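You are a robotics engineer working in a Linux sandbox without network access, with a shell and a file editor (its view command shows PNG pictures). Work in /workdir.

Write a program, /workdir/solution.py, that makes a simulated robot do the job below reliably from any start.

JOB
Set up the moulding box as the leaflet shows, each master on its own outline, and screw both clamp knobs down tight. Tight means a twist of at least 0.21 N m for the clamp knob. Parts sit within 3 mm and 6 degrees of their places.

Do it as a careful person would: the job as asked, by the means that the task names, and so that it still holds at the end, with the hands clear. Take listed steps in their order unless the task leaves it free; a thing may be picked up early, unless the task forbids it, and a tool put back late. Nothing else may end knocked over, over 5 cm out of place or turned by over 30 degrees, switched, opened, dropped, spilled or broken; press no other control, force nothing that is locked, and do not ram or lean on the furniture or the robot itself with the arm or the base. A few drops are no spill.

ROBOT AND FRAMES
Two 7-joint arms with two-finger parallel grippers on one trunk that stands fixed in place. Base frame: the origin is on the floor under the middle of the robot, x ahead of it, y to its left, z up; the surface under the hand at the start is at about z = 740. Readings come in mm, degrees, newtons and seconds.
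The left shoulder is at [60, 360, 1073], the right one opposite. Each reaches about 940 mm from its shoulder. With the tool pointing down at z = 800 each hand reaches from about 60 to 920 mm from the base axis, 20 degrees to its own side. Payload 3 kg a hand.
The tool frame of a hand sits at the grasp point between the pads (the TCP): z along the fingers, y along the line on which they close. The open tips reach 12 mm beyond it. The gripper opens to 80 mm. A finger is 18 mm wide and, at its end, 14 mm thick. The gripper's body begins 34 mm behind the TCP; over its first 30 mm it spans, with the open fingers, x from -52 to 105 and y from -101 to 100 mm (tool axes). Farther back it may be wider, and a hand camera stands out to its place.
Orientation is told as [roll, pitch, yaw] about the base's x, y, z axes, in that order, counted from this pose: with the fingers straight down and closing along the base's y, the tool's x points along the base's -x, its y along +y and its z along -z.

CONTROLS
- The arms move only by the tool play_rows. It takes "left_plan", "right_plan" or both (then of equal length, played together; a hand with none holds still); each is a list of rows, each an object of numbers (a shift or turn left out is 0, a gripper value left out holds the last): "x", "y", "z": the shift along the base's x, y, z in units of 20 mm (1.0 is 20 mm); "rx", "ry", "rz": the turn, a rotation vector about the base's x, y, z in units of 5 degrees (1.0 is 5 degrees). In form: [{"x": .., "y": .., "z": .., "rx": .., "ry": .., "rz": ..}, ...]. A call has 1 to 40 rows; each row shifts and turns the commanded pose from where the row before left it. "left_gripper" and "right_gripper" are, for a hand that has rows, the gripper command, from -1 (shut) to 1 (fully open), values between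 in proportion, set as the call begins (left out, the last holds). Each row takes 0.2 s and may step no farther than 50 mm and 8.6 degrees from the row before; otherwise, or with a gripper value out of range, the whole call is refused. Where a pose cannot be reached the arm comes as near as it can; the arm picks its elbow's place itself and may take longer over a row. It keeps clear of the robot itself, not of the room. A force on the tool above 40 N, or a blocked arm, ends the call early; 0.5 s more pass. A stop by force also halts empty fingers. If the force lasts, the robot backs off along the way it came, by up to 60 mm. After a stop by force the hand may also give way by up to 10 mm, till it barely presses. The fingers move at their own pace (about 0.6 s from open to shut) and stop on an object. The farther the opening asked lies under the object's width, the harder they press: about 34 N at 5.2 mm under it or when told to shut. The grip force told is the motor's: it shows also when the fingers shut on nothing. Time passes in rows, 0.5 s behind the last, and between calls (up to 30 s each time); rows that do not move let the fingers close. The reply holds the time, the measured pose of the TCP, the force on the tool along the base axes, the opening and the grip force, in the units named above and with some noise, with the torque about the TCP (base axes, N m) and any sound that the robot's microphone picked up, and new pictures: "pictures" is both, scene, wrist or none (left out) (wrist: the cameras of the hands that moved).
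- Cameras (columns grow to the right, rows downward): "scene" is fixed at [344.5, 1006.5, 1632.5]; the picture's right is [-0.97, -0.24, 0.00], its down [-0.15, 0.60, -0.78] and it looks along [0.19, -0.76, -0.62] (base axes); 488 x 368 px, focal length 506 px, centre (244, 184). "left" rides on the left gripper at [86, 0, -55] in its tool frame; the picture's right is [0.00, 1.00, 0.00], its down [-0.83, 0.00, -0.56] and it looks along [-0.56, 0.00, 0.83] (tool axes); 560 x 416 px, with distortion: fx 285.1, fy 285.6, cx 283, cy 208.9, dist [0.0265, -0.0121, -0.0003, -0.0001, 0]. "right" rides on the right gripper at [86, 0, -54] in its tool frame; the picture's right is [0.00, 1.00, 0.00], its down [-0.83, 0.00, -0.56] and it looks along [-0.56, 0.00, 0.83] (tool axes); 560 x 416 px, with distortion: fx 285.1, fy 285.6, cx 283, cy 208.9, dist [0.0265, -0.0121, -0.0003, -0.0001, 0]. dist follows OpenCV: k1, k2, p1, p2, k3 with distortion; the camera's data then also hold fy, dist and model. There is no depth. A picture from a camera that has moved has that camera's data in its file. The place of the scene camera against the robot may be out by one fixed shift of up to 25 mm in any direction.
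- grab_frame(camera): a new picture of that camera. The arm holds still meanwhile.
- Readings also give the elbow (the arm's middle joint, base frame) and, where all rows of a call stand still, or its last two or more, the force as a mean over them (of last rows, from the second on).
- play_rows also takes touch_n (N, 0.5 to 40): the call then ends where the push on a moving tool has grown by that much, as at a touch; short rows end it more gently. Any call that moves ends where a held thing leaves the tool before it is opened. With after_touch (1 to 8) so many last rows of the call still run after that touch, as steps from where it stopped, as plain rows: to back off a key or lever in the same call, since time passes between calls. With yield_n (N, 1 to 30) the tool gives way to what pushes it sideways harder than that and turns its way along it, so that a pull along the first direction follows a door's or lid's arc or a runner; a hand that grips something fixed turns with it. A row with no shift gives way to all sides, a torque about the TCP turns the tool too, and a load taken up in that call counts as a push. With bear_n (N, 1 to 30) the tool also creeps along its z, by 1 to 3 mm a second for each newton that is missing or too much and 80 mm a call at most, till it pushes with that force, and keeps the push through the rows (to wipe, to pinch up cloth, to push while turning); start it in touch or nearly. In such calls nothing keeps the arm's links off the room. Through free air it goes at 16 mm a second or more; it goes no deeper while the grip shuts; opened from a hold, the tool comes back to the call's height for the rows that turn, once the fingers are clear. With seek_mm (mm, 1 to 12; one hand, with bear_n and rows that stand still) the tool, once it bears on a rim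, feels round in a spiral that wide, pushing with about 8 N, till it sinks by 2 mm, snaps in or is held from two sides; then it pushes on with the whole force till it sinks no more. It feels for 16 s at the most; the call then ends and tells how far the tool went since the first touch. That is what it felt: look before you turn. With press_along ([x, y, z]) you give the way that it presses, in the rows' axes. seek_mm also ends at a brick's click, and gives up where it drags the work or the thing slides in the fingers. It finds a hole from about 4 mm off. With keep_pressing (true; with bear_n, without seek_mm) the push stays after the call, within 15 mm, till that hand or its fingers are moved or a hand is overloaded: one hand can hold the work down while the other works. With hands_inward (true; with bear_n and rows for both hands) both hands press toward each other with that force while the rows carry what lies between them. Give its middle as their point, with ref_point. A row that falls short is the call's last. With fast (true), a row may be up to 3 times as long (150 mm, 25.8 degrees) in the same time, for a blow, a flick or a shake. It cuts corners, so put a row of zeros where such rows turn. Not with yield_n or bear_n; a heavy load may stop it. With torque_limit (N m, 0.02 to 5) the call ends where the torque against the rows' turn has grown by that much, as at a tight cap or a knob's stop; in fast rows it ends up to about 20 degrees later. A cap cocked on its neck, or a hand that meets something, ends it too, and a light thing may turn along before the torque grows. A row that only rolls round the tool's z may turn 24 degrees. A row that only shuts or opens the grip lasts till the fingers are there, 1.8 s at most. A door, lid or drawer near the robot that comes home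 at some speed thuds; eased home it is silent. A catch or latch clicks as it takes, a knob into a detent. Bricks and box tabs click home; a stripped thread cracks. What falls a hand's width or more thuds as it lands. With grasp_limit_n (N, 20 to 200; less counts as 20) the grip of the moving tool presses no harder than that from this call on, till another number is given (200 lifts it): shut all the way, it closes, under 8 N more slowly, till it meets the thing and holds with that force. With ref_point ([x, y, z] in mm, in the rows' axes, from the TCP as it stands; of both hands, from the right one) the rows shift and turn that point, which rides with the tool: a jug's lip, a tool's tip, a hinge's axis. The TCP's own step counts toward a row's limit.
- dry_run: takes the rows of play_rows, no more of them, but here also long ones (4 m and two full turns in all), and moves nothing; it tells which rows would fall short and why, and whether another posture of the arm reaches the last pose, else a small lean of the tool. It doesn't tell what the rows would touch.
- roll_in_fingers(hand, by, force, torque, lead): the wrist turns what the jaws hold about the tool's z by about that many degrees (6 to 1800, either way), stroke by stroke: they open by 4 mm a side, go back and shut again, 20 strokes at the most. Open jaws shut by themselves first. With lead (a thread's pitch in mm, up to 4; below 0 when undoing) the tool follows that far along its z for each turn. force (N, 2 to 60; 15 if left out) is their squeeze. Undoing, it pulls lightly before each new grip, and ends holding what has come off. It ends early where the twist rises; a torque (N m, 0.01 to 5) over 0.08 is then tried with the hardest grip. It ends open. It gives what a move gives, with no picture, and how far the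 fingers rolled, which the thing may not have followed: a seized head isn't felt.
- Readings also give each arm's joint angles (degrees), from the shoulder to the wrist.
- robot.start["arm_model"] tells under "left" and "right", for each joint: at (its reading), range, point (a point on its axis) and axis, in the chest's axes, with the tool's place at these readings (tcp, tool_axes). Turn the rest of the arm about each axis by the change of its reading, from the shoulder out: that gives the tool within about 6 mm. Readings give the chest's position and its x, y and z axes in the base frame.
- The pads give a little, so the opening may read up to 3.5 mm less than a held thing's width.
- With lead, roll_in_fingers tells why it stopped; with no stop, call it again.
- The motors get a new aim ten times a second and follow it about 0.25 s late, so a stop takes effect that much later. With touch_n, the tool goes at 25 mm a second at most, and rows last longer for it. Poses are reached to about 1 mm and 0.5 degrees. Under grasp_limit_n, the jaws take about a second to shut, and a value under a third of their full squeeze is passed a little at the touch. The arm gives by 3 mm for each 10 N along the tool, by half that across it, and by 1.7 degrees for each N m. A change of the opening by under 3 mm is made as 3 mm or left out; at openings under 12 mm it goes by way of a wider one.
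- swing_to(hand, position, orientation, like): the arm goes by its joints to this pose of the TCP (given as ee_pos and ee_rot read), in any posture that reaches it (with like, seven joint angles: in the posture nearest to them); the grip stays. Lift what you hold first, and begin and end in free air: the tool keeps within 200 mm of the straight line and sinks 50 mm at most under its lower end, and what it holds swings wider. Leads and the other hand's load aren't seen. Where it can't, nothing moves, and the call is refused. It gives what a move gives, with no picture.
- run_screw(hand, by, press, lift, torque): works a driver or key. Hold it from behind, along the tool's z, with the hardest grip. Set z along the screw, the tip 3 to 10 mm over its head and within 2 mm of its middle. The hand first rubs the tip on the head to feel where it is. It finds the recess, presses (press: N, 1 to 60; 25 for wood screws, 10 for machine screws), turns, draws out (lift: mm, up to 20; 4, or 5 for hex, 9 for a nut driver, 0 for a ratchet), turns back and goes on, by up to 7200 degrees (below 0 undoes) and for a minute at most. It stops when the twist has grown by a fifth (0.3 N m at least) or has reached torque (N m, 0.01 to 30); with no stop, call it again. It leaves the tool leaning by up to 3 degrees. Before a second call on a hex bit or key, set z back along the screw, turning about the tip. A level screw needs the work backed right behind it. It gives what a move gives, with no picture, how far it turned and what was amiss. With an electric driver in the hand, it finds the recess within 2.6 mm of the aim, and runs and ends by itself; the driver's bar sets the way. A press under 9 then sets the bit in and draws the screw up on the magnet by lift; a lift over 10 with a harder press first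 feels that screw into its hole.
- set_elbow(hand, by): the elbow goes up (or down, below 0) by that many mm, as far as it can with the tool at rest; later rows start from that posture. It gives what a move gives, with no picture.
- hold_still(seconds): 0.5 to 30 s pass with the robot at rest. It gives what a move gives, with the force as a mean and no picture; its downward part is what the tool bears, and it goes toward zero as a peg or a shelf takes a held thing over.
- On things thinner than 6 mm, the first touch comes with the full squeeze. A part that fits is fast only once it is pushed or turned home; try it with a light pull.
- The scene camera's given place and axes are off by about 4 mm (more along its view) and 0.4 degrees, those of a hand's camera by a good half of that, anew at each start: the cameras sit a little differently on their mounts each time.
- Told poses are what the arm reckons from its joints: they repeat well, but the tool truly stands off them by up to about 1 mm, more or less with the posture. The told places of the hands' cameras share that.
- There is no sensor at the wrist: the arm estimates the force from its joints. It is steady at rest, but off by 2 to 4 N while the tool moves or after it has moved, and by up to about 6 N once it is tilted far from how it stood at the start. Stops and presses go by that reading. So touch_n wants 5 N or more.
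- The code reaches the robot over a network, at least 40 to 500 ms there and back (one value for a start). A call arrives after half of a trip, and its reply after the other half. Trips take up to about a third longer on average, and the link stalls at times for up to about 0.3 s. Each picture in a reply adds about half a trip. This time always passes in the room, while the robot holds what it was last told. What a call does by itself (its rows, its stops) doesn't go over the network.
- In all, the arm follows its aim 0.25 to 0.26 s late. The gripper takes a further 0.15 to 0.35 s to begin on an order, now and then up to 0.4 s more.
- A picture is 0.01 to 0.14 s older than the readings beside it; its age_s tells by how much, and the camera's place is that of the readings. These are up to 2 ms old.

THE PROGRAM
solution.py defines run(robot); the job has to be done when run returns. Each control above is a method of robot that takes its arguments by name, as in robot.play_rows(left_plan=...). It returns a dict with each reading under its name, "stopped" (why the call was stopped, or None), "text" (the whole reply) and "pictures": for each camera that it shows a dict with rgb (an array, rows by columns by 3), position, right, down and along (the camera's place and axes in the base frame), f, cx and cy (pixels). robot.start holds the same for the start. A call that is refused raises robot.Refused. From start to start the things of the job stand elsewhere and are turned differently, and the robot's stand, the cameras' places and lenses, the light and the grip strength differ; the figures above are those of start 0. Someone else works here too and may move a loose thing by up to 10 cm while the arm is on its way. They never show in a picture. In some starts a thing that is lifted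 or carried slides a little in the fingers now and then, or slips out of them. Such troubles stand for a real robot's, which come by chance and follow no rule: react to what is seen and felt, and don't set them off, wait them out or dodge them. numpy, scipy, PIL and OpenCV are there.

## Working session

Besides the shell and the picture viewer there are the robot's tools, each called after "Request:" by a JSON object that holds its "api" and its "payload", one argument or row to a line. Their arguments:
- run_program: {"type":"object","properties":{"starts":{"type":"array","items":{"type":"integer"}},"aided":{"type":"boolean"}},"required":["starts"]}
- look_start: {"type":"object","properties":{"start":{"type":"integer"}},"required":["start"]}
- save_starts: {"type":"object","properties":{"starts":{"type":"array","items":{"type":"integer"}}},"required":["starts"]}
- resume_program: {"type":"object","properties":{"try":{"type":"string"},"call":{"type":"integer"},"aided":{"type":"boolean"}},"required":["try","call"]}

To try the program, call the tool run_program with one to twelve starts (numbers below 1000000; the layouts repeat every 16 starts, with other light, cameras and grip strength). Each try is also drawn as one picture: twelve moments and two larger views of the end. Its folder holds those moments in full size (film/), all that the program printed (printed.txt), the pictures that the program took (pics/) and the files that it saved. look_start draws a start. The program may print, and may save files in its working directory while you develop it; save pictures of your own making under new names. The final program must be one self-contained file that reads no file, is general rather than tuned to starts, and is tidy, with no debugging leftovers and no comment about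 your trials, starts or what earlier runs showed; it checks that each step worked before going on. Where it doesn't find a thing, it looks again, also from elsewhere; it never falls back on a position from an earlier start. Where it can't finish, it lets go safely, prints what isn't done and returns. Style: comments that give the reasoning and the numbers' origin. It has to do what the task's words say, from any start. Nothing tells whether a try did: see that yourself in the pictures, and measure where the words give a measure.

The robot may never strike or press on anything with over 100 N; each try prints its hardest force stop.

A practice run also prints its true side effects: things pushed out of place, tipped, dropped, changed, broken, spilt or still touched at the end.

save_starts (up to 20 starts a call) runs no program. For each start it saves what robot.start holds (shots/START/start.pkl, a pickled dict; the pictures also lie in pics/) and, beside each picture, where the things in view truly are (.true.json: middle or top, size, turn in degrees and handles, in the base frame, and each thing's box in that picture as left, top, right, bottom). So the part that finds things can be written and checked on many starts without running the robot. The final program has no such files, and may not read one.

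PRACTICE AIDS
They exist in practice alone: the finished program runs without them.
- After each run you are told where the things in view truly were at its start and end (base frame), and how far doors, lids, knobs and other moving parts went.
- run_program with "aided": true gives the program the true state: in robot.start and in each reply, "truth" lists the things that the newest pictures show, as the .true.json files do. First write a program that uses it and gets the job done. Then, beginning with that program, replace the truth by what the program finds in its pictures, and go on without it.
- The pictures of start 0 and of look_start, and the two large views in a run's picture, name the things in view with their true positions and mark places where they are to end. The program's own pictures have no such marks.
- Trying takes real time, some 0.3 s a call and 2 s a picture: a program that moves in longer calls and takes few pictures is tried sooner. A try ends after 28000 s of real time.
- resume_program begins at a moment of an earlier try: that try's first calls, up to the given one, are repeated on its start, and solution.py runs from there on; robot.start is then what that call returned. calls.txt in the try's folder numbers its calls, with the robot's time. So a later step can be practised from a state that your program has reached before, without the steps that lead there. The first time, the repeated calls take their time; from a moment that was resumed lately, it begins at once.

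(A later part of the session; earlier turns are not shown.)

```bash
cd /workdir
mkdir -p /tmp/v2 && cp -r src /tmp/v2/
```

```text
(no output)
```

Request:
{"api": "run_program", "payload": {
  "starts": [96,97,98,99,100,101,102,103,104,106,109,111],
  "aided": true
}}

```text
start 96: the program ran to its end; ended at 1026 s after 404 calls; force stops 0; side effects: none; picture: runs/013_start96/film.png
truly, at the start (base frame, mm): moulding board middle [611.0, 3.0, 782.0], turned -99.0 degrees; frog master middle [647.0, -378.0, 749.0], turned -129.0 degrees; heart master middle [888.0, -273.0, 749.0], turned 2.0 degrees; butterfly master middle [518.0, -272.0, 749.0], turned -138.0 degrees; long wall middle [798.0, 220.0, 762.0], turned -95.0 degrees; end wall middle [655.0, 270.0, 762.0], turned -88.0 degrees; clamp strap middle [478.0, 99.0, 745.0], turned -102.0 degrees; long wall middle [724.0, 320.0, 762.0], turned -94.0 degrees; end wall middle [517.0, 281.0, 762.0], turned -110.0 degrees; clamp strap middle [717.0, -219.0, 745.0], turned -159.0 degrees; clamp knob middle [794.0, -170.0, 748.0], turned 156.0 degrees; clamp knob middle [928.0, -202.0, 748.0], turned 2.0 degrees; leaflet middle [966.0, 80.0, 873.0], turned -97.0 degrees
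truly, at the end (base frame, mm): moulding board middle [608.0, 2.0, 782.0], turned -99.0 degrees; frog master middle [618.0, 55.0, 768.0], turned -99.0 degrees; heart master middle [606.0, 4.0, 768.0], turned -99.0 degrees; butterfly master middle [598.0, -51.0, 768.0], turned -100.0 degrees; long wall middle [646.0, -3.0, 776.0], turned -99.0 degrees; end wall middle [622.0, 89.0, 776.0], turned -9.0 degrees; clamp strap middle [625.0, 117.0, 803.0], turned 81.0 degrees; long wall middle [569.0, 9.0, 776.0], turned -99.0 degrees; end wall middle [594.0, -85.0, 776.0], turned -9.0 degrees; clamp strap middle [590.0, -112.0, 803.0], turned -99.0 degrees; clamp knob middle [589.0, -114.0, 816.0], turned -177.0 degrees; clamp knob middle [626.0, 119.0, 816.0], turned 2.0 degrees; chubby brush middle [508.0, -690.0, 746.0], turned -87.0 degrees; chubby brush middle [556.0, -690.0, 746.0], turned -92.0 degrees; paint pack middle [588.0, 730.0, 748.0], turned -85.0 degrees; case lid middle [698.0, -660.0, 770.0], turned -90.0 degrees
truly, parts that move: pink kit box right front ear turns from 90 (shut) to 0 (open) degrees: -0 at the start, -0 to -0 on the way, -0 at the end
 for
      [pic 93 #395 t=1010]
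      [pic 94 #398 t=1014]
      [pic 95 #401 t=1017]
   placed frog master [ 0.38 -0.65  0.06] [ 0.  -0.2 -0.6] [  0.8    0.79 553.46]
   placed heart master [0.43 0.53 1.31] [0.4 0.2 0.6] [  0.89   0.86 607.83]
   placed butterfly master [0.06 0.21 0.79] [ 0.   0.5 -0.5] [  0.85   0.84 605.58]
   placed long wall [ 0.1   0.31 -0.24] [-0.   0.1 -0.1] [   0.95    0.93 1092.75]
   placed long wall [-0.07  0.45  0.22] [-0.1  0.4  0.1] [  0.96   0.94 899.01]
   placed end wall [-0.06  0.45  0.2 ] [-0.9  0.1  0.2] [  0.92   0.91 670.93]
   placed end wall [ 0.18 -0.63 -0.28] [ 0.2  0.2 -0.1] [  0.87   0.83 594.36]
   placed clamp strap [ 0.01  0.34 -0.1 ] [ 0.7 -0.7  0.5] [  0.93   0.93 531.85]
   placed clamp strap [-0.47  0.17 -0.32] [-0.1  0.6 -0.1] [  0.95   0.95 613.84]
   placed clamp knob [-0.39  0.17  0.72] [ 0.3 -0.7 43.1] [  0.91   0.88 517.33]
   placed clamp knob [-0.13  0.2   0.  ] [ -0.1   0.4 -19. ] [  0.89   0.83 671.98]



                                                                                                                                                                                                                                                                                                                                                                                                                                                                                                                                                                                                                                                                                                                                                                                                                                                                                                                                                                                                                                                                                                                                                                                                                                                                                                                                                                                                                                                                                                          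                                                  real 1410 cpu 103

start 97: the program ran to its end; ended at 813 s after 263 calls; force stops 0; side effects: none; picture: runs/013_start97/film.png
truly, at the start (base frame, mm): moulding board middle [653.0, 40.0, 782.0], turned -93.0 degrees; frog master middle [669.0, -237.0, 749.0], turned -36.0 degrees; heart master middle [512.0, -212.0, 749.0], turned -4.0 degrees; butterfly master middle [830.0, -203.0, 749.0], turned 126.0 degrees; long wall middle [625.0, 382.0, 762.0], turned -76.0 degrees; end wall middle [488.0, 381.0, 762.0], turned -69.0 degrees; clamp strap middle [501.0, 128.0, 745.0], turned 110.0 degrees; long wall middle [723.0, 343.0, 762.0], turned -88.0 degrees; end wall middle [571.0, 361.0, 762.0], turned -91.0 degrees; clamp strap middle [523.0, 261.0, 745.0], turned 101.0 degrees; clamp knob middle [490.0, -40.0, 748.0], turned -152.0 degrees; clamp knob middle [508.0, -290.0, 748.0], turned -102.0 degrees; leaflet middle [895.0, 78.0, 873.0], turned -80.0 degrees
truly, at the end (base frame, mm): moulding board middle [650.0, 41.0, 782.0], turned -92.0 degrees; frog master middle [654.0, 94.0, 768.0], turned -92.0 degrees; heart master middle [648.0, 41.0, 768.0], turned -92.0 degrees; butterfly master middle [647.0, -13.0, 768.0], turned -93.0 degrees; long wall middle [689.0, 39.0, 776.0], turned -92.0 degrees; end wall middle [653.0, 128.0, 776.0], turned -2.0 degrees; clamp strap middle [655.0, 156.0, 803.0], turned 88.0 degrees; long wall middle [612.0, 42.0, 776.0], turned -92.0 degrees; end wall middle [647.0, -48.0, 776.0], turned -2.0 degrees; clamp strap middle [646.0, -75.0, 803.0], turned -92.0 degrees; clamp knob middle [655.0, 158.0, 816.0], turned 133.0 degrees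; clamp knob middle [645.0, -77.0, 816.0], turned -111.0 degrees; chubby brush middle [458.0, -640.0, 746.0], turned -87.0 degrees; chubby brush middle [506.0, -640.0, 746.0], turned -92.0 degrees; paint pack middle [538.0, 780.0, 748.0], turned -85.0 degrees; case lid middle [648.0, -610.0, 770.0], turned -90.0 degrees
e asked for
      [pic 57 #257 t=797]
      [pic 58 #259 t=800]
      [pic 59 #261 t=804]
   placed frog master [-0.05 -0.37  0.57] [-0.5  0.2 -0.5] [  0.87   0.85 523.27]
   placed heart master [-0.3  -0.13  1.75] [0.  0.1 1. ] [  0.88   0.84 615.03]
   placed butterfly master [-0.65  0.93  1.34] [ 0.2 -0.1  0. ] [  0.88   0.85 599.28]
   placed long wall [-0.42 -0.2   0.98] [ 0.  -0.4  0. ] [   0.95    0.93 1187.11]
   placed long wall [-0.07  0.    0.63] [-0.1 -0.4 -0.1] [  0.95   0.92 909.29]
   placed end wall [-0.04  0.56  0.67] [-0.3 -0.  -0.1] [  0.93   0.93 666.33]
   placed end wall [-0.57 -0.45  0.44] [-0.2 -0.1 -0.1] [  0.88   0.85 605.08]
   placed clamp strap [-0.21  0.26  0.66] [0.4 0.5 0.3] [  0.96   0.96 562.75]
   placed clamp strap [-0.3  -0.25  0.78] [0.3 0.9 0.1] [  0.95   0.95 657.47]
   placed clamp knob [-0.89  0.51  1.15] [ 0.6 -0.2 40.3] [  0.94   0.93 528.5 ]
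   placed clamp knob [-0.57  0.16  1.01] [-0.2  0.4 44.7] [  0.9    0.85 673.53]



                                                                                                                                                                                                                                                                                                                                                                                                                                                                                                                                                                                                                                                                                                                                                                                                                                                                                                                                                                                                                                                                                                                                                                                                                                                                                                                                                                                                                                                                                                                                                            real 1219 cpu 59

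start 98: the program ran to its end; ended at 888 s after 305 calls; force stops 0; side effects: none; picture: runs/013_start98/film.png
truly, at the start (base frame, mm): moulding board middle [698.0, 80.0, 782.0], turned -90.0 degrees; frog master middle [597.0, -130.0, 749.0], turned 74.0 degrees; heart master middle [809.0, 87.0, 749.0], turned 179.0 degrees; butterfly master middle [542.0, 47.0, 749.0], turned -38.0 degrees; long wall middle [652.0, 410.0, 762.0], turned -93.0 degrees; end wall middle [479.0, 378.0, 762.0], turned -90.0 degrees; clamp strap middle [505.0, 172.0, 745.0], turned -144.0 degrees; long wall middle [708.0, 423.0, 762.0], turned -92.0 degrees; end wall middle [581.0, 282.0, 762.0], turned -110.0 degrees; clamp strap middle [549.0, -303.0, 745.0], turned -115.0 degrees; clamp knob middle [544.0, -45.0, 748.0], turned 28.0 degrees; clamp knob middle [822.0, -105.0, 748.0], turned 55.0 degrees; case lid middle [698.0, -610.0, 770.0], turned -90.0 degrees
truly, at the end (base frame, mm): moulding board middle [697.0, 81.0, 782.0], turned -91.0 degrees; frog master middle [699.0, 136.0, 768.0], turned -90.0 degrees; heart master middle [694.0, 82.0, 768.0], turned -91.0 degrees; butterfly master middle [695.0, 27.0, 768.0], turned -92.0 degrees; long wall middle [658.0, 81.0, 776.0], turned -91.0 degrees; end wall middle [696.0, -6.0, 776.0], turned 179.0 degrees; clamp strap middle [698.0, 197.0, 803.0], turned 89.0 degrees; long wall middle [736.0, 80.0, 776.0], turned -91.0 degrees; end wall middle [698.0, 169.0, 776.0], turned -1.0 degrees; clamp strap middle [695.0, -34.0, 803.0], turned -91.0 degrees; clamp knob middle [699.0, 199.0, 816.0], turned -49.0 degrees; clamp knob middle [695.0, -37.0, 816.0], turned -46.0 degrees; chubby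 brush middle [508.0, -640.0, 746.0], turned -87.0 degrees; chubby brush middle [556.0, -640.0, 746.0], turned -92.0 degrees; paint pack middle [588.0, 780.0, 748.0], turned -85.0 degrees; case lid middle [698.0, -610.0, 770.0], turned -90.0 degrees
sked for
      [pic 72 #299 t=874]
      [pic 73 #301 t=876]
      [pic 74 #303 t=879]
   placed frog master [-0.11  0.05 -0.9 ] [-0.5 -0.2 -0.4] [  0.84   0.82 517.59]
   placed heart master [0.31 0.27 0.31] [0.  0.1 0.6] [  0.89   0.84 602.01]
   placed butterfly master [ 0.14  0.27 -0.14] [ 0.   0.2 -0.6] [  0.86   0.85 607.22]
   placed long wall [ 0.41 -0.41 -0.38] [ 0.  -0.6  0. ] [   0.96    0.95 1171.24]
   placed long wall [-0.04 -0.23 -0.05] [-0.1  0.1  0. ] [  0.95   0.9  905.65]
   placed end wall [ 0.27  0.14 -0.78] [-0.2 -0.1  0.2] [  0.91   0.9  610.13]
   placed end wall [-0.23 -0.91 -1.51] [ 0.5  0.1 -0.1] [  0.89   0.86 508.18]
   placed clamp strap [ 0.14 -0.18 -0.72] [0.4 0.2 0.1] [  0.93   0.93 571.99]
   placed clamp strap [-0.13 -0.63 -0.29] [ 0.6  0.8 -0.1] [  0.93   0.93 596.27]
   placed clamp knob [-0.2  -0.56 -0.4 ] [ 0.6 -0.2 45.9] [  0.9    0.86 540.48]
   placed clamp knob [-0.28  0.17  0.1 ] [ -0.   -0.2 -17.5] [  0.87   0.83 681.24]



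                                                                                                                                                                                                                                                                                                                                                                                                                                                                                                                                                                                                                                                                                                                                                                                                                                                                                                                                                                                                                                                                                                                                                                                                                                                                                                                                                                                                                                                                                                                                                            real 1308 cpu 72

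start 99: the program ran to its end; ended at 804 s after 263 calls; force stops 0; side effects: none; picture: runs/013_start99/film.png
truly, at the start (base frame, mm): moulding board middle [635.0, 178.0, 782.0], turned -117.0 degrees; frog master middle [624.0, -74.0, 749.0], turned 31.0 degrees; heart master middle [552.0, -135.0, 749.0], turned -178.0 degrees; butterfly master middle [424.0, 262.0, 749.0], turned -147.0 degrees; long wall middle [624.0, 534.0, 762.0], turned -85.0 degrees; end wall middle [481.0, 508.0, 762.0], turned -71.0 degrees; clamp strap middle [445.0, 353.0, 745.0], turned 63.0 degrees; long wall middle [688.0, 533.0, 762.0], turned -91.0 degrees; end wall middle [576.0, 516.0, 762.0], turned -80.0 degrees; clamp knob middle [771.0, -140.0, 748.0], turned -151.0 degrees; leaflet middle [923.0, 122.0, 873.0], turned -100.0 degrees
truly, at the end (base frame, mm): moulding board middle [632.0, 176.0, 782.0], turned -117.0 degrees; frog master middle [658.0, 224.0, 768.0], turned -117.0 degrees; heart master middle [630.0, 178.0, 768.0], turned -118.0 degrees; butterfly master middle [606.0, 128.0, 768.0], turned -118.0 degrees; long wall middle [666.0, 159.0, 776.0], turned -117.0 degrees; end wall middle [592.0, 98.0, 776.0], turned -27.0 degrees; clamp strap middle [684.0, 279.0, 803.0], turned 62.0 degrees; long wall middle [598.0, 195.0, 776.0], turned -117.0 degrees; end wall middle [672.0, 255.0, 776.0], turned -28.0 degrees; clamp strap middle [579.0, 74.0, 803.0], turned -118.0 degrees; clamp knob middle [578.0, 72.0, 816.0], turned -137.0 degrees; clamp knob middle [686.0, 281.0, 816.0], turned -137.0 degrees; chubby brush middle [458.0, -540.0, 746.0], turned -87.0 degrees; chubby brush middle [506.0, -540.0, 746.0], turned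 -92.0 degrees; case lid middle [648.0, -510.0, 770.0], turned -90.0 degrees
e asked for
      [pic 56 #255 t=786]
      [pic 57 #258 t=790]
      [pic 58 #260 t=794]
   placed frog master [0.52 0.18 0.03] [0.5 0.6 0.6] [  0.87   0.86 538.99]
   placed heart master [ 0.5  -0.08  0.89] [ 0.3  0.  -0.5] [  0.81   0.76 595.29]
   placed butterfly master [-0.18 -0.37  0.65] [ 0.1  0.  -1.1] [  0.83   0.82 574.12]
   placed long wall [ 0.01 -0.43 -0.21] [-0.3 -0.4 -0.1] [   0.95    0.94 1039.07]
   placed long wall [-0.02  0.67  0.76] [-0.   0.6 -0.1] [  0.96   0.96 900.6 ]
   placed end wall [ 0.37  0.11 -0.54] [-0.2  0.  -0.1] [  0.87   0.85 645.63]
   placed end wall [-0.56 -0.33 -0.51] [ 0.  -0.1 -0.5] [  0.86   0.85 635.77]
   placed clamp strap [0.21 0.49 0.17] [ 0.1  0.5 -0.8] [  0.94   0.93 588.35]
   placed clamp strap [ 0.16 -0.19 -0.79] [-0.4 -0.3 -0.4] [  0.86   0.86 568.15]
   placed clamp knob [-0.22 -0.36 -0.37] [ 0.1 -0.  39.9] [  0.87   0.82 587.12]
   placed clamp knob [ 0.01  0.18 -0.33] [-0.3  0.5 40.3] [  0.82   0.8  575.71]



                                                                                                                                                                                                                                                                                                                                                                                                                                                                                                                                                                                                                                                                                                                                                                                                                                                                                                                                                                                                                                                                                                                                                                                                                                                                                                                                                                                            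                                                                                                                                                                real 1265 cpu 57

start 100: the program ran to its end; ended at 689 s after 286 calls; force stops 0; side effects: none; picture: runs/013_start100/film.png
truly, at the start (base frame, mm): moulding board middle [722.0, 141.0, 782.0], turned -86.0 degrees; frog master middle [627.0, -197.0, 749.0], turned 49.0 degrees; heart master middle [752.0, -157.0, 749.0], turned -128.0 degrees; butterfly master middle [793.0, -261.0, 749.0], turned 34.0 degrees; long wall middle [689.0, 432.0, 762.0], turned -91.0 degrees; end wall middle [541.0, 456.0, 762.0], turned -102.0 degrees; clamp strap middle [514.0, 84.0, 745.0], turned 145.0 degrees; long wall middle [798.0, 467.0, 762.0], turned -111.0 degrees; end wall middle [586.0, 435.0, 762.0], turned -95.0 degrees; clamp strap middle [576.0, 274.0, 745.0], turned 159.0 degrees; clamp knob middle [804.0, -92.0, 748.0], turned 8.0 degrees; clamp knob middle [541.0, -48.0, 748.0], turned 152.0 degrees
truly, at the end (base frame, mm): moulding board middle [722.0, 144.0, 782.0], turned -87.0 degrees; end wall middle [683.0, 429.0, 762.0], turned 0.0 degrees; clamp strap middle [514.0, 84.0, 745.0], turned 145.0 degrees; long wall middle [750.0, 145.0, 772.0], turned 93.0 degrees; end wall middle [564.0, 159.0, 762.0], turned 30.0 degrees; clamp knob middle [804.0, -92.0, 748.0], turned 8.0 degrees; chubby brush middle [508.0, -590.0, 746.0], turned -87.0 degrees; chubby brush middle [556.0, -590.0, 746.0], turned -92.0 degrees; case lid middle [698.0, -560.0, 770.0], turned -90.0 degrees
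3.14] 9.4
  set down end wall [654.  428.5 762.4] [-0.1  0.6  0.4] tilt 0
      [pic 66 #271 t=656]
take end wall left cost 3.8 lean 0 [-1.1 -0.5  0.3] [-0.  -0.1 -0.1] [  0.93   0.91 479.74]
  width 9.4 for 10.0 26.9 [-0.7 -0.1  0.9]
      [pic 67 #277 t=668]
   firm [-0.2 -0.4 -0.2] [0.3 0.2 0.2] [  0.91   0.91 296.74] 9.4
   slid [-0.2 -0.4 -0.3] [0.3 0.  0.2] [  0.92   0.92 296.55] 9.4
   board [0.12 0.2  0.47] [-0.    0.    0.04] [   0.38    0.35 2900.47]
Trouble: the board is no longer where it was.
      [pic 68 #279 t=675]
   firm [-0.3 -0.5 -0.1] [0.3 0.2 0.2] [  0.93   0.92 292.71] 9.4
   slid [-0.3 -0.5 -0.1] [0.3 0.4 0.2] [  0.93   0.91 295.  ] 9.4
  set down end wall [684.  428.2 762.1] [0.  0.2 0.1] tilt 0
Not done: one end wall is not in place.
Not done: one end wall is not in place.
Not done: one clamp strap is not in place.
Not done: one clamp strap is not in place.
Not done: one clamp knob is not in place.
Not done: one clamp knob is not in place.



                                                                                                                                                                                                                                                                                                                                                                                                                                                                                                                                                                                                                                                                                                                                                                                                                                                                                                                                                                                                                                                                                                                                                                                                                                                                                                                                                                                                                                                                         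                                                                                   real 987 cpu 124

start 101: the program ran to its end; ended at 325 s after 163 calls; force stops 0; side effects: none; picture: runs/013_start101/film.png
truly, at the start (base frame, mm): moulding board middle [737.0, 46.0, 782.0], turned 88.0 degrees; frog master middle [566.0, -296.0, 749.0], turned 23.0 degrees; heart master middle [551.0, -210.0, 749.0], turned -34.0 degrees; butterfly master middle [847.0, -202.0, 749.0], turned 113.0 degrees; long wall middle [690.0, 428.0, 762.0], turned -78.0 degrees; end wall middle [556.0, 387.0, 762.0], turned -115.0 degrees; clamp strap middle [590.0, -124.0, 745.0], turned 46.0 degrees; long wall middle [799.0, 407.0, 762.0], turned -127.0 degrees; end wall middle [636.0, 350.0, 762.0], turned -89.0 degrees; clamp strap middle [578.0, -24.0, 745.0], turned 151.0 degrees; clamp knob middle [549.0, 75.0, 748.0], turned -165.0 degrees; clamp knob middle [650.0, -309.0, 748.0], turned -64.0 degrees; case lid middle [698.0, -610.0, 770.0], turned -90.0 degrees; chubby brush middle [556.0, -640.0, 746.0], turned -92.0 degrees; chubby brush middle [508.0, -640.0, 746.0], turned -87.0 degrees
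truly, at the end (base frame, mm): moulding board middle [737.0, 46.0, 782.0], turned 88.0 degrees; frog master middle [734.0, -9.0, 768.0], turned 88.0 degrees; heart master middle [741.0, 45.0, 768.0], turned 88.0 degrees; butterfly master middle [740.0, 99.0, 768.0], turned 88.0 degrees; long wall middle [672.0, 422.0, 745.0], turned -81.0 degrees; end wall middle [556.0, 387.0, 762.0], turned -115.0 degrees; clamp strap middle [590.0, -124.0, 745.0], turned 46.0 degrees; long wall middle [777.0, 45.0, 776.0], turned 88.0 degrees; end wall middle [636.0, 350.0, 762.0], turned -89.0 degrees; clamp strap middle [578.0, -24.0, 745.0], turned 151.0 degrees; clamp knob middle [549.0, 75.0, 748.0], turned -165.0 degrees; clamp knob middle [650.0, -309.0, 748.0], turned -64.0 degrees; chubby brush middle [508.0, -640.0, 746.0], turned -87.0 degrees; chubby brush middle [556.0, -640.0, 746.0], turned -92.0 degrees; paint pack middle [588.0, 780.0, 748.0], turned -85.0 degrees; case lid middle [698.0, -610.0, 770.0], turned -90.0 degrees
#148 t=292]
      [pic 40 #150 t=295]
      [pic 41 #152 t=298]
  guess long wall [673. 422. 749.] tilt 76 [   0.85    0.85 2331.25]
  guess long wall [655. 430. 762.] tilt 0 [   0.35    0.25 1654.53]
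  guess long wall [660. 395. 762.] tilt 0 [   0.32    0.24 1669.58]
      [pic 42 #155 t=308]
      [pic 43 #158 t=312]
      [pic 44 #160 t=315]
     [656.5 419.1 762. ] tilt 0 [   0.36    0.27 1843.17] 1.0
     [672.9 421.8 748.8] tilt 76 [   0.85    0.84 2622.66] 1.0
     [672.9 421.8 748.8] tilt 76 [   0.85    0.84 2622.01] 1.0
  examined long wall [672.9 421.8 748.8] tilt 76 99 [   0.85    0.84 2622.01]
  detour long wall inf direct inf
Trouble: no hand can get at the long wall.
Not done: one long wall is not in place.
Not done: one end wall is not in place.
Not done: one end wall is not in place.
Not done: one clamp strap is not in place.
Not done: one clamp strap is not in place.
Not done: one clamp knob is not in place.
Not done: one clamp knob is not in place.



                                                                                                                                                                                                                                                                                                                                                                                                                                                                                                                                                                                                                                                                                                                                                                                                                                                                                                                                                                                                                                                                                                                                                                                                                                                                                                                                                                                                                                                                                                                                                            real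 386 cpu 50

start 102: the program ran to its end; ended at 279 s after 162 calls; force stops 0; side effects: none; picture: runs/013_start102/film.png
truly, at the start (base frame, mm): moulding board middle [688.0, 110.0, 782.0], turned -86.0 degrees; frog master middle [515.0, -279.0, 749.0], turned 169.0 degrees; heart master middle [468.0, -100.0, 749.0], turned 78.0 degrees; butterfly master middle [650.0, -123.0, 749.0], turned -66.0 degrees; long wall middle [645.0, 428.0, 762.0], turned -79.0 degrees; end wall middle [469.0, 357.0, 762.0], turned -73.0 degrees; clamp strap middle [561.0, -143.0, 745.0], turned 17.0 degrees; long wall middle [744.0, 450.0, 762.0], turned -89.0 degrees; end wall middle [587.0, 359.0, 762.0], turned -104.0 degrees; clamp strap middle [529.0, 41.0, 745.0], turned 144.0 degrees; clamp knob middle [726.0, -192.0, 748.0], turned 56.0 degrees; clamp knob middle [630.0, -251.0, 748.0], turned 168.0 degrees; case lid middle [648.0, -560.0, 770.0], turned -90.0 degrees; chubby brush middle [506.0, -590.0, 746.0], turned -92.0 degrees
truly, at the end (base frame, mm): moulding board middle [688.0, 110.0, 782.0], turned -86.0 degrees; frog master middle [515.0, -279.0, 749.0], turned 169.0 degrees; butterfly master middle [650.0, -123.0, 749.0], turned -66.0 degrees; long wall middle [645.0, 428.0, 762.0], turned -79.0 degrees; end wall middle [469.0, 357.0, 762.0], turned -73.0 degrees; long wall middle [744.0, 450.0, 762.0], turned -89.0 degrees; end wall middle [587.0, 359.0, 762.0], turned -104.0 degrees; clamp strap middle [529.0, 41.0, 745.0], turned 144.0 degrees; clamp knob middle [726.0, -192.0, 748.0], turned 56.0 degrees; clamp knob middle [630.0, -251.0, 748.0], turned 168.0 degrees; chubby brush middle [458.0, -590.0, 746.0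], turned -87.0 degrees; chubby brush middle [506.0, -590.0, 746.0], turned -92.0 degrees; case lid middle [648.0, -560.0, 770.0], turned -90.0 degrees
  find board [691.5 111.9 740. ] -83.9 [   0.44    0.36 4157.89]
Trouble: the board is not to be seen.
      [pic 56 #143 t=243]
      [pic 57 #145 t=247]
      [pic 58 #148 t=252]
      [pic 59 #150 t=254]
  find board [688. 113. 740.] -85.8 [   0.48    0.38 3299.14]
Trouble: the board is not to be seen.
      [pic 60 #153 t=261]
      [pic 61 #155 t=264]
      [pic 62 #158 t=268]
      [pic 63 #160 t=271]
  find board [691.5 111.6 740. ] -84.1 [   0.41    0.31 4528.67]
Trouble: the board is not to be seen.
Not done: one frog master is not in place.
Not done: one heart master is not in place.
Not done: one butterfly master is not in place.
Not done: one long wall is not in place.
Not done: one long wall is not in place.
Not done: one end wall is not in place.
Not done: one end wall is not in place.
Not done: one clamp strap is not in place.
Not done: one clamp strap is not in place.
Not done: one clamp knob is not in place.
Not done: one clamp knob is not in place.



                                                                                                                                                                                                                                                                                                                                                                                                                                                                                                                                                                                                                                                                                                                                                                                                                                                                                                                                                                                                                                                                                                                                                                                                                                                                                                                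                                                                                                                                                                                                                                            real 278 cpu 36

start 103: the program ran to its end; ended at 727 s after 349 calls; force stops 0; side effects: none; picture: runs/013_start103/film.png
truly, at the start (base frame, mm): moulding board middle [659.0, 49.0, 782.0], turned -93.0 degrees; frog master middle [511.0, -187.0, 749.0], turned 48.0 degrees; heart master middle [595.0, -202.0, 749.0], turned 104.0 degrees; butterfly master middle [717.0, -340.0, 749.0], turned 36.0 degrees; long wall middle [696.0, 365.0, 762.0], turned -95.0 degrees; end wall middle [519.0, 210.0, 762.0], turned -81.0 degrees; clamp strap middle [563.0, 440.0, 745.0], turned 30.0 degrees; long wall middle [792.0, 318.0, 762.0], turned -85.0 degrees; end wall middle [631.0, 322.0, 762.0], turned -95.0 degrees; clamp strap middle [723.0, -245.0, 745.0], turned 44.0 degrees; clamp knob middle [518.0, -328.0, 748.0], turned 94.0 degrees; clamp knob middle [778.0, -27.0, 748.0], turned 177.0 degrees
truly, at the end (base frame, mm): moulding board middle [659.0, 48.0, 782.0], turned -93.0 degrees; frog master middle [663.0, 102.0, 768.0], turned -93.0 degrees; heart master middle [657.0, 50.0, 768.0], turned -94.0 degrees; butterfly master middle [655.0, -5.0, 768.0], turned -93.0 degrees; long wall middle [621.0, 51.0, 776.0], turned -93.0 degrees; end wall middle [665.0, 137.0, 776.0], turned -3.0 degrees; clamp strap middle [652.0, -68.0, 804.0], turned -94.0 degrees; long wall middle [699.0, 46.0, 776.0], turned -93.0 degrees; end wall middle [654.0, -39.0, 778.0], turned -4.0 degrees; clamp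 strap middle [667.0, 164.0, 803.0], turned 87.0 degrees; clamp knob middle [518.0, -328.0, 748.0], turned 94.0 degrees; clamp knob middle [652.0, -69.0, 818.0], turned -157.0 degrees; chubby brush middle [508.0, -690.0, 746.0], turned -87.0 degrees; chubby brush middle [556.0, -690.0, 746.0], turned -92.0 degrees; paint pack middle [588.0, 730.0, 748.0], turned -85.0 degrees; case lid middle [698.0, -660.0, 770.0], turned -90.0 degrees
truly, parts that move: pink kit box right front ear turns from 90 (shut) to 0 (open) degrees: -0 at the start, -0 to -0 on the way, -0 at the end; pink kit box right back ear turns from 90 (shut) to 0 (open) degrees: 0 at the start, 0 to 0 on the way, 0 at the end; pink kit box right lid wing turns from 90 (shut) to 0 (open) degrees: 0 at the start, 0 to 0 on the way, 0 at the end
 [  0.53   0.49 370.96] 1.0
  examined clamp knob [617.  -76.9 808.3] tilt 46 21 [  0.53   0.49 370.96]
  detour clamp knob inf direct inf
Trouble: no hand can get at the clamp knob.
      [pic 86 #333 t=691]
      [pic 87 #335 t=693]
      [pic 88 #337 t=696]
  guess clamp knob [680. -61. 754.] tilt 54 [ 0.54  0.54 46.89]
  guess clamp knob [643.  23. 775.] tilt 31 [  0.45   0.42 252.52]
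  guess clamp knob [654. -83. 761.] tilt 77 [ 0.31  0.28 49.8 ]
  guess clamp knob [639. -67. 777.] tilt 52 [  0.25   0.21 222.39]
  guess clamp knob [ 459. -176.  839.] tilt 18 [  0.25   0.19 421.32]
      [pic 89 #340 t=708]
      [pic 90 #343 t=712]
      [pic 91 #345 t=715]
     [678.  -60.1 754.4] tilt 50 [ 0.45  0.44 89.16] 1.0
     [675.  -59.8 754.1] tilt 35 [ 0.52  0.51 81.6 ] 0.98
  examined clamp knob [675.  -59.8 754.1] tilt 35 122 [ 0.52  0.51 81.6 ]
  detour clamp knob inf direct inf
Trouble: no hand can get at the clamp knob.
Not done: one clamp knob is not in place.



                                                                                                                                                                                                                                                                                                                                                                                                                                                                                                                                                                                                                                                                                                                                                                                                                                                                                                                                                                                                                                                                                                                                                                                                                                                                                                                                                                                                                                                                                                                                                            real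 939 cpu 93

start 104: the program ran to its end; ended at 802 s after 267 calls; force stops 0; side effects: none; picture: runs/013_start104/film.png
truly, at the start (base frame, mm): moulding board middle [714.0, -28.0, 782.0], turned -94.0 degrees; frog master middle [561.0, -55.0, 749.0], turned 63.0 degrees; heart master middle [712.0, -360.0, 749.0], turned -80.0 degrees; butterfly master middle [742.0, -263.0, 749.0], turned -144.0 degrees; long wall middle [673.0, 303.0, 762.0], turned -101.0 degrees; end wall middle [499.0, 281.0, 762.0], turned -87.0 degrees; clamp strap middle [580.0, 107.0, 745.0], turned -87.0 degrees; long wall middle [792.0, 254.0, 762.0], turned -107.0 degrees; end wall middle [602.0, 313.0, 762.0], turned -94.0 degrees; clamp strap middle [556.0, 175.0, 745.0], turned -1.0 degrees; clamp knob middle [571.0, -264.0, 748.0], turned -12.0 degrees; clamp knob middle [629.0, -259.0, 748.0], turned -133.0 degrees
truly, at the end (base frame, mm): moulding board middle [714.0, -29.0, 782.0], turned -94.0 degrees; frog master middle [719.0, 25.0, 768.0], turned -92.0 degrees; heart master middle [711.0, -28.0, 768.0], turned -94.0 degrees; butterfly master middle [709.0, -83.0, 768.0], turned -94.0 degrees; long wall middle [676.0, -26.0, 776.0], turned -94.0 degrees; end wall middle [709.0, -116.0, 776.0], turned 176.0 degrees; clamp strap middle [708.0, -144.0, 803.0], turned -94.0 degrees; long wall middle [753.0, -31.0, 776.0], turned -94.0 degrees; end wall middle [720.0, 59.0, 776.0], turned -3.0 degrees; clamp strap middle [721.0, 87.0, 803.0], turned 86.0 degrees; clamp knob middle [707.0, -146.0, 816.0], turned 67.0 degrees; clamp knob middle [721.0, 89.0, 816.0], turned -166.0 degrees; chubby brush middle [508.0, -740.0, 746.0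], turned -87.0 degrees; chubby brush middle [556.0, -740.0, 746.0], turned -92.0 degrees; case lid middle [698.0, -710.0, 770.0], turned -90.0 degrees
truly, parts that move: pink kit box right front ear turns from 90 (shut) to 0 (open) degrees: -0 at the start, -0 to -0 on the way, -0 at the end
d for
      [pic 56 #259 t=786]
      [pic 57 #261 t=788]
      [pic 58 #264 t=792]
   placed frog master [-0.07  0.49 -0.32] [0.5 0.5 1.1] [  0.85   0.84 600.45]
   placed heart master [-0.03 -0.34  0.56] [ 0.2 -0.1 -0.6] [  0.81   0.78 608.44]
   placed butterfly master [-0.41 -0.31 -0.14] [ 0.3 -0.3 -0.9] [  0.83   0.81 618.82]
   placed long wall [ 0.4   0.67 -0.61] [-0.1 -0.3 -0.2] [   0.95    0.94 1346.09]
   placed long wall [ 0.    0.64 -0.31] [-0.   0.6 -0.1] [  0.91   0.87 962.  ]
   placed end wall [ 0.3   0.83 -0.45] [-0.5  0.  -0.1] [  0.93   0.91 569.57]
   placed end wall [ 0.4  -0.19 -0.27] [ 0.2  0.1 -0.1] [  0.9    0.9  634.97]
   placed clamp strap [ 0.41 -0.34 -0.01] [-0.5  1.1 -0.3] [  0.94   0.94 609.51]
   placed clamp strap [-0.69  0.   -0.2 ] [ 0.1  0.2 -0.3] [  0.94   0.94 533.07]
   placed clamp knob [-0.11 -0.38  0.01] [-0.1  0.6 40.4] [  0.88   0.83 621.86]
   placed clamp knob [0.14 0.33 0.02] [ -0.4   0.1 -11.5] [  0.92   0.88 506.17]



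                                                                                                                                                                                                                                                                                                                                                                                                                                                                                                                                                                                                                                                                                                                                                                                                                                                                                                                                                                                                                                                                                                                                                                                                                                                                                                                                                                                                                                                                                                                                                            real 1214 cpu 63

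start 106: the program ran to its end; ended at 207 s after 68 calls; force stops 0; side effects: none; picture: runs/013_start106/film.png
truly, at the start (base frame, mm): moulding board middle [792.0, -112.0, 782.0], turned 93.0 degrees; frog master middle [658.0, -323.0, 749.0], turned 10.0 degrees; heart master middle [534.0, -429.0, 749.0], turned -20.0 degrees; butterfly master middle [923.0, -336.0, 749.0], turned 144.0 degrees; long wall middle [709.0, 291.0, 762.0], turned -89.0 degrees; end wall middle [542.0, 181.0, 762.0], turned -93.0 degrees; clamp strap middle [562.0, -166.0, 745.0], turned 20.0 degrees; long wall middle [756.0, 235.0, 762.0], turned -94.0 degrees; end wall middle [633.0, 245.0, 762.0], turned -110.0 degrees; clamp strap middle [628.0, 1.0, 745.0], turned -177.0 degrees; clamp knob middle [633.0, -409.0, 748.0], turned -107.0 degrees; clamp knob middle [676.0, -241.0, 748.0], turned -175.0 degrees
truly, at the end (base frame, mm): moulding board middle [792.0, -112.0, 782.0], turned 93.0 degrees; frog master middle [658.0, -323.0, 749.0], turned 10.0 degrees; heart master middle [534.0, -429.0, 749.0], turned -20.0 degrees; butterfly master middle [923.0, -336.0, 749.0], turned 144.0 degrees; long wall middle [709.0, 291.0, 762.0], turned -89.0 degrees; end wall middle [542.0, 181.0, 762.0], turned -93.0 degrees; clamp strap middle [562.0, -166.0, 745.0], turned 20.0 degrees; long wall middle [756.0, 235.0, 762.0], turned -94.0 degrees; end wall middle [633.0, 245.0, 762.0], turned -110.0 degrees; clamp strap middle [628.0, 1.0, 745.0], turned -177.0 degrees; clamp knob middle [633.0, -409.0, 748.0], turned -107.0 degrees; clamp knob middle [676.0, -241.0, 748.0], turned -175.0 degrees; chubby brush middle [558.0, -740.0, 746.0], turned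 -87.0 degrees; chubby brush middle [606.0, -740.0, 746.0], turned -92.0 degrees
truly, parts that move: pink kit box right front ear turns from 90 (shut) to 0 (open) degrees: -0 at the start, -0 to -0 on the way, -0 at the end
0.56   0.51 887.69] 1.0
     [ 662.3 -324.   748.3] tilt 0 [  0.56   0.46 871.99] 1.0
     [ 654.7 -325.1  748.2] tilt 0 [  0.47   0.38 893.97] 1.0
     [ 658.5 -322.9  748.2] tilt 2 [  0.9    0.86 889.76] 1.0
     [ 658.5 -322.9  748.2] tilt 2 [  0.9    0.87 889.09] 1.0
  examined frog master [ 658.5 -322.9  748.2] tilt 0 10 [  0.9    0.87 889.09]
  detour heart master inf direct inf
  detour butterfly master inf direct inf
  detour frog master inf direct inf
Trouble: no hand can get at the heart master.
Not done: one frog master is not in place.
Not done: one heart master is not in place.
Not done: one butterfly master is not in place.
Not done: one long wall is not in place.
Not done: one long wall is not in place.
Not done: one end wall is not in place.
Not done: one end wall is not in place.
Not done: one clamp strap is not in place.
Not done: one clamp strap is not in place.
Not done: one clamp knob is not in place.
Not done: one clamp knob is not in place.



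                                                                                                                                                                                                                                                                                                                                                                                                                                                                                                                                                                                                                                                                                                                                                                                                                                                                                                                                                                                                                                                                                                                                                                                                                                                                                                                                                                                                                                                                                                                                                            real 2364 cpu 2043

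start 109: the program ran to its end; ended at 777 s after 261 calls; force stops 0; side effects: none; picture: runs/013_start109/film.png
truly, at the start (base frame, mm): moulding board middle [593.0, 49.0, 782.0], turned -91.0 degrees; frog master middle [724.0, -161.0, 749.0], turned 85.0 degrees; heart master middle [416.0, 1.0, 749.0], turned 131.0 degrees; butterfly master middle [482.0, 23.0, 749.0], turned -74.0 degrees; long wall middle [720.0, 278.0, 762.0], turned -81.0 degrees; end wall middle [447.0, 340.0, 762.0], turned -91.0 degrees; clamp strap middle [452.0, 203.0, 745.0], turned -91.0 degrees; long wall middle [579.0, 364.0, 762.0], turned -78.0 degrees; end wall middle [500.0, 313.0, 762.0], turned -93.0 degrees; clamp strap middle [614.0, -203.0, 745.0], turned 65.0 degrees; clamp knob middle [441.0, -128.0, 748.0], turned 157.0 degrees; clamp knob middle [546.0, -307.0, 748.0], turned -100.0 degrees
truly, at the end (base frame, mm): moulding board middle [590.0, 49.0, 782.0], turned -90.0 degrees; frog master middle [592.0, 104.0, 768.0], turned -90.0 degrees; heart master middle [588.0, 50.0, 768.0], turned -91.0 degrees; butterfly master middle [588.0, -6.0, 768.0], turned -90.0 degrees; long wall middle [629.0, 49.0, 776.0], turned -90.0 degrees; end wall middle [590.0, -39.0, 776.0], turned 0.0 degrees; clamp strap middle [590.0, -67.0, 803.0], turned -90.0 degrees; long wall middle [551.0, 49.0, 776.0], turned -90.0 degrees; end wall middle [590.0, 137.0, 776.0], turned -1.0 degrees; clamp strap middle [590.0, 165.0, 803.0], turned 90.0 degrees; clamp knob middle [590.0, 167.0, 816.0], turned 134.0 degrees; clamp knob middle [590.0, -69.0, 816.0], turned -109.0 degrees; chubby brush middle [408.0, -690.0, 746.0], turned -87.0 degrees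; chubby brush middle [456.0, -690.0, 746.0], turned -92.0 degrees; case lid middle [598.0, -660.0, 770.0], turned -90.0 degrees; glitter pack middle [598.0, 740.0, 748.0], turned -94.0 degrees
truly, parts that move: pink kit box right front ear turns from 90 (shut) to 0 (open) degrees: -0 at the start, -0 to -0 on the way, -0 at the end; pink kit box right side turns from 90 (shut) to 0 (open) degrees: 0 at the start, 0 to 0 on the way, 0 at the end
e asked for
      [pic 56 #253 t=762]
      [pic 57 #256 t=766]
      [pic 58 #258 t=768]
   placed frog master [0.64 0.48 0.15] [-0.7 -0.  -0.5] [  0.83   0.82 553.6 ]
   placed heart master [0.23 0.6  1.16] [-0.1  0.3 -0.7] [  0.86   0.83 623.39]
   placed butterfly master [-0.45 -0.18  0.63] [0.3 0.2 0.2] [  0.82   0.8  613.38]
   placed long wall [ 0.06 -0.4   0.27] [ 0.1 -0.4  0.2] [   0.95    0.93 1387.45]
   placed long wall [-0.39  0.27  0.28] [0.  0.6 0. ] [  0.87   0.84 917.09]
   placed end wall [ 0.17  0.28 -0.22] [-0.4 -0.1 -0.4] [  0.9    0.87 657.7 ]
   placed end wall [-0.33 -0.05 -0.45] [ 0.4  0.1 -0.6] [  0.88   0.86 581.44]
   placed clamp strap [ 0.22 -0.36 -0.12] [-0.2  0.2 -0. ] [  0.94   0.94 538.48]
   placed clamp strap [-0.07 -0.06  0.34] [ 0.6  0.9 -0.3] [  0.9    0.9  623.03]
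   placed clamp knob [-0.25  0.08  0.25] [  0.6   0.1 -18.2] [  0.92   0.88 527.87]
   placed clamp knob [-0.02  0.53  0.27] [-1.1  0.4 42.9] [  0.88   0.83 658.32]



                                                                                                                                                                                                                                                                                                                                                                                                                                                                                                                                                                                                                                                                                                                                                                                                                                                                                                                                                                                                                                                                                                                                                                                                                                                                                                                                                                                                                                                                                                                                                            real 1198 cpu 62

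start 111: the program ran to its end; ended at 840 s after 308 calls; force stops 0; side effects: none; picture: runs/013_start111/film.png
truly, at the start (base frame, mm): moulding board middle [656.0, 121.0, 782.0], turned -8.0 degrees; frog master middle [638.0, -170.0, 749.0], turned -86.0 degrees; heart master middle [902.0, -231.0, 749.0], turned -79.0 degrees; butterfly master middle [800.0, -36.0, 749.0], turned 44.0 degrees; long wall middle [657.0, 412.0, 762.0], turned -100.0 degrees; end wall middle [547.0, 289.0, 762.0], turned -81.0 degrees; clamp strap middle [479.0, 317.0, 745.0], turned -54.0 degrees; long wall middle [725.0, 419.0, 762.0], turned -99.0 degrees; end wall middle [600.0, 315.0, 762.0], turned -99.0 degrees; clamp strap middle [746.0, -223.0, 745.0], turned -69.0 degrees; clamp knob middle [651.0, -102.0, 748.0], turned 85.0 degrees; clamp knob middle [708.0, -14.0, 748.0], turned -105.0 degrees; case lid middle [698.0, -610.0, 770.0], turned -90.0 degrees
truly, at the end (base frame, mm): moulding board middle [653.0, 122.0, 782.0], turned -8.0 degrees; frog master middle [600.0, 130.0, 768.0], turned -9.0 degrees; heart master middle [652.0, 119.0, 768.0], turned -8.0 degrees; butterfly master middle [707.0, 113.0, 768.0], turned -8.0 degrees; long wall middle [648.0, 83.0, 776.0], turned -8.0 degrees; end wall middle [741.0, 110.0, 776.0], turned -98.0 degrees; clamp strap middle [769.0, 106.0, 803.0], turned -8.0 degrees; long wall middle [659.0, 160.0, 776.0], turned -8.0 degrees; end wall middle [567.0, 134.0, 776.0], turned -98.0 degrees; clamp strap middle [539.0, 137.0, 803.0], turned 172.0 degrees; clamp knob middle [770.0, 106.0, 816.0], turned 155.0 degrees; clamp knob middle [536.0, 138.0, 816.0], turned -30.0 degrees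; chubby brush middle [508.0, -640.0, 746.0], turned -87.0 degrees; chubby brush middle [556.0, -640.0, 746.0], turned -92.0 degrees; paint pack middle [588.0, 780.0, 748.0], turned -85.0 degrees; case lid middle [698.0, -610.0, 770.0], turned -90.0 degrees
      [pic 65 #301 t=827]
      [pic 66 #304 t=830]
      [pic 67 #306 t=833]
   placed frog master [-0.09 -0.09  0.  ] [-0.3  0.2 -1.5] [  0.85   0.85 536.51]
   placed heart master [-0.24  0.79  0.8 ] [ 0.8  0.2 -0.5] [  0.91   0.88 578.01]
   placed butterfly master [0.15 0.45 0.48] [ 0.5  0.  -0.6] [  0.88   0.86 598.69]
   placed long wall [ 0.25 -0.52  0.18] [-1.   0.2 -0.1] [   0.96    0.94 1159.38]
   placed long wall [ 0.09 -0.38  0.  ] [-0.9  0.2 -0.2] [   0.96    0.95 1110.39]
   placed end wall [-0.24 -0.02 -0.83] [-0.5  0.4  0.2] [  0.91   0.91 614.33]
   placed end wall [ 0.87  0.59 -0.39] [-0.2 -0.3  0. ] [  0.87   0.83 553.19]
   placed clamp strap [ 0.43  0.05 -0.08] [-0.3  0.1 -0. ] [  0.93   0.93 583.02]
   placed clamp strap [-0.02 -0.22  0.21] [-0.2  0.6  0.3] [  0.96   0.95 707.66]
   placed clamp knob [-0.04 -0.11  0.03] [ 0.5  0.8 40.9] [  0.93   0.93 495.39]
   placed clamp knob [-0.45  0.11  0.37] [  0.1  -0.  -21.5] [  0.92   0.88 665.57]



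                                                                                                                                                                                                                                                                                                                                                                                                                                                                                                                                                                                                                                                                                                                                                                                                                                                                                                                                                                                                                                                                                                                                                                                                                                                                                                                                                                                                                                                                                                                                                            real 1206 cpu 83
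```

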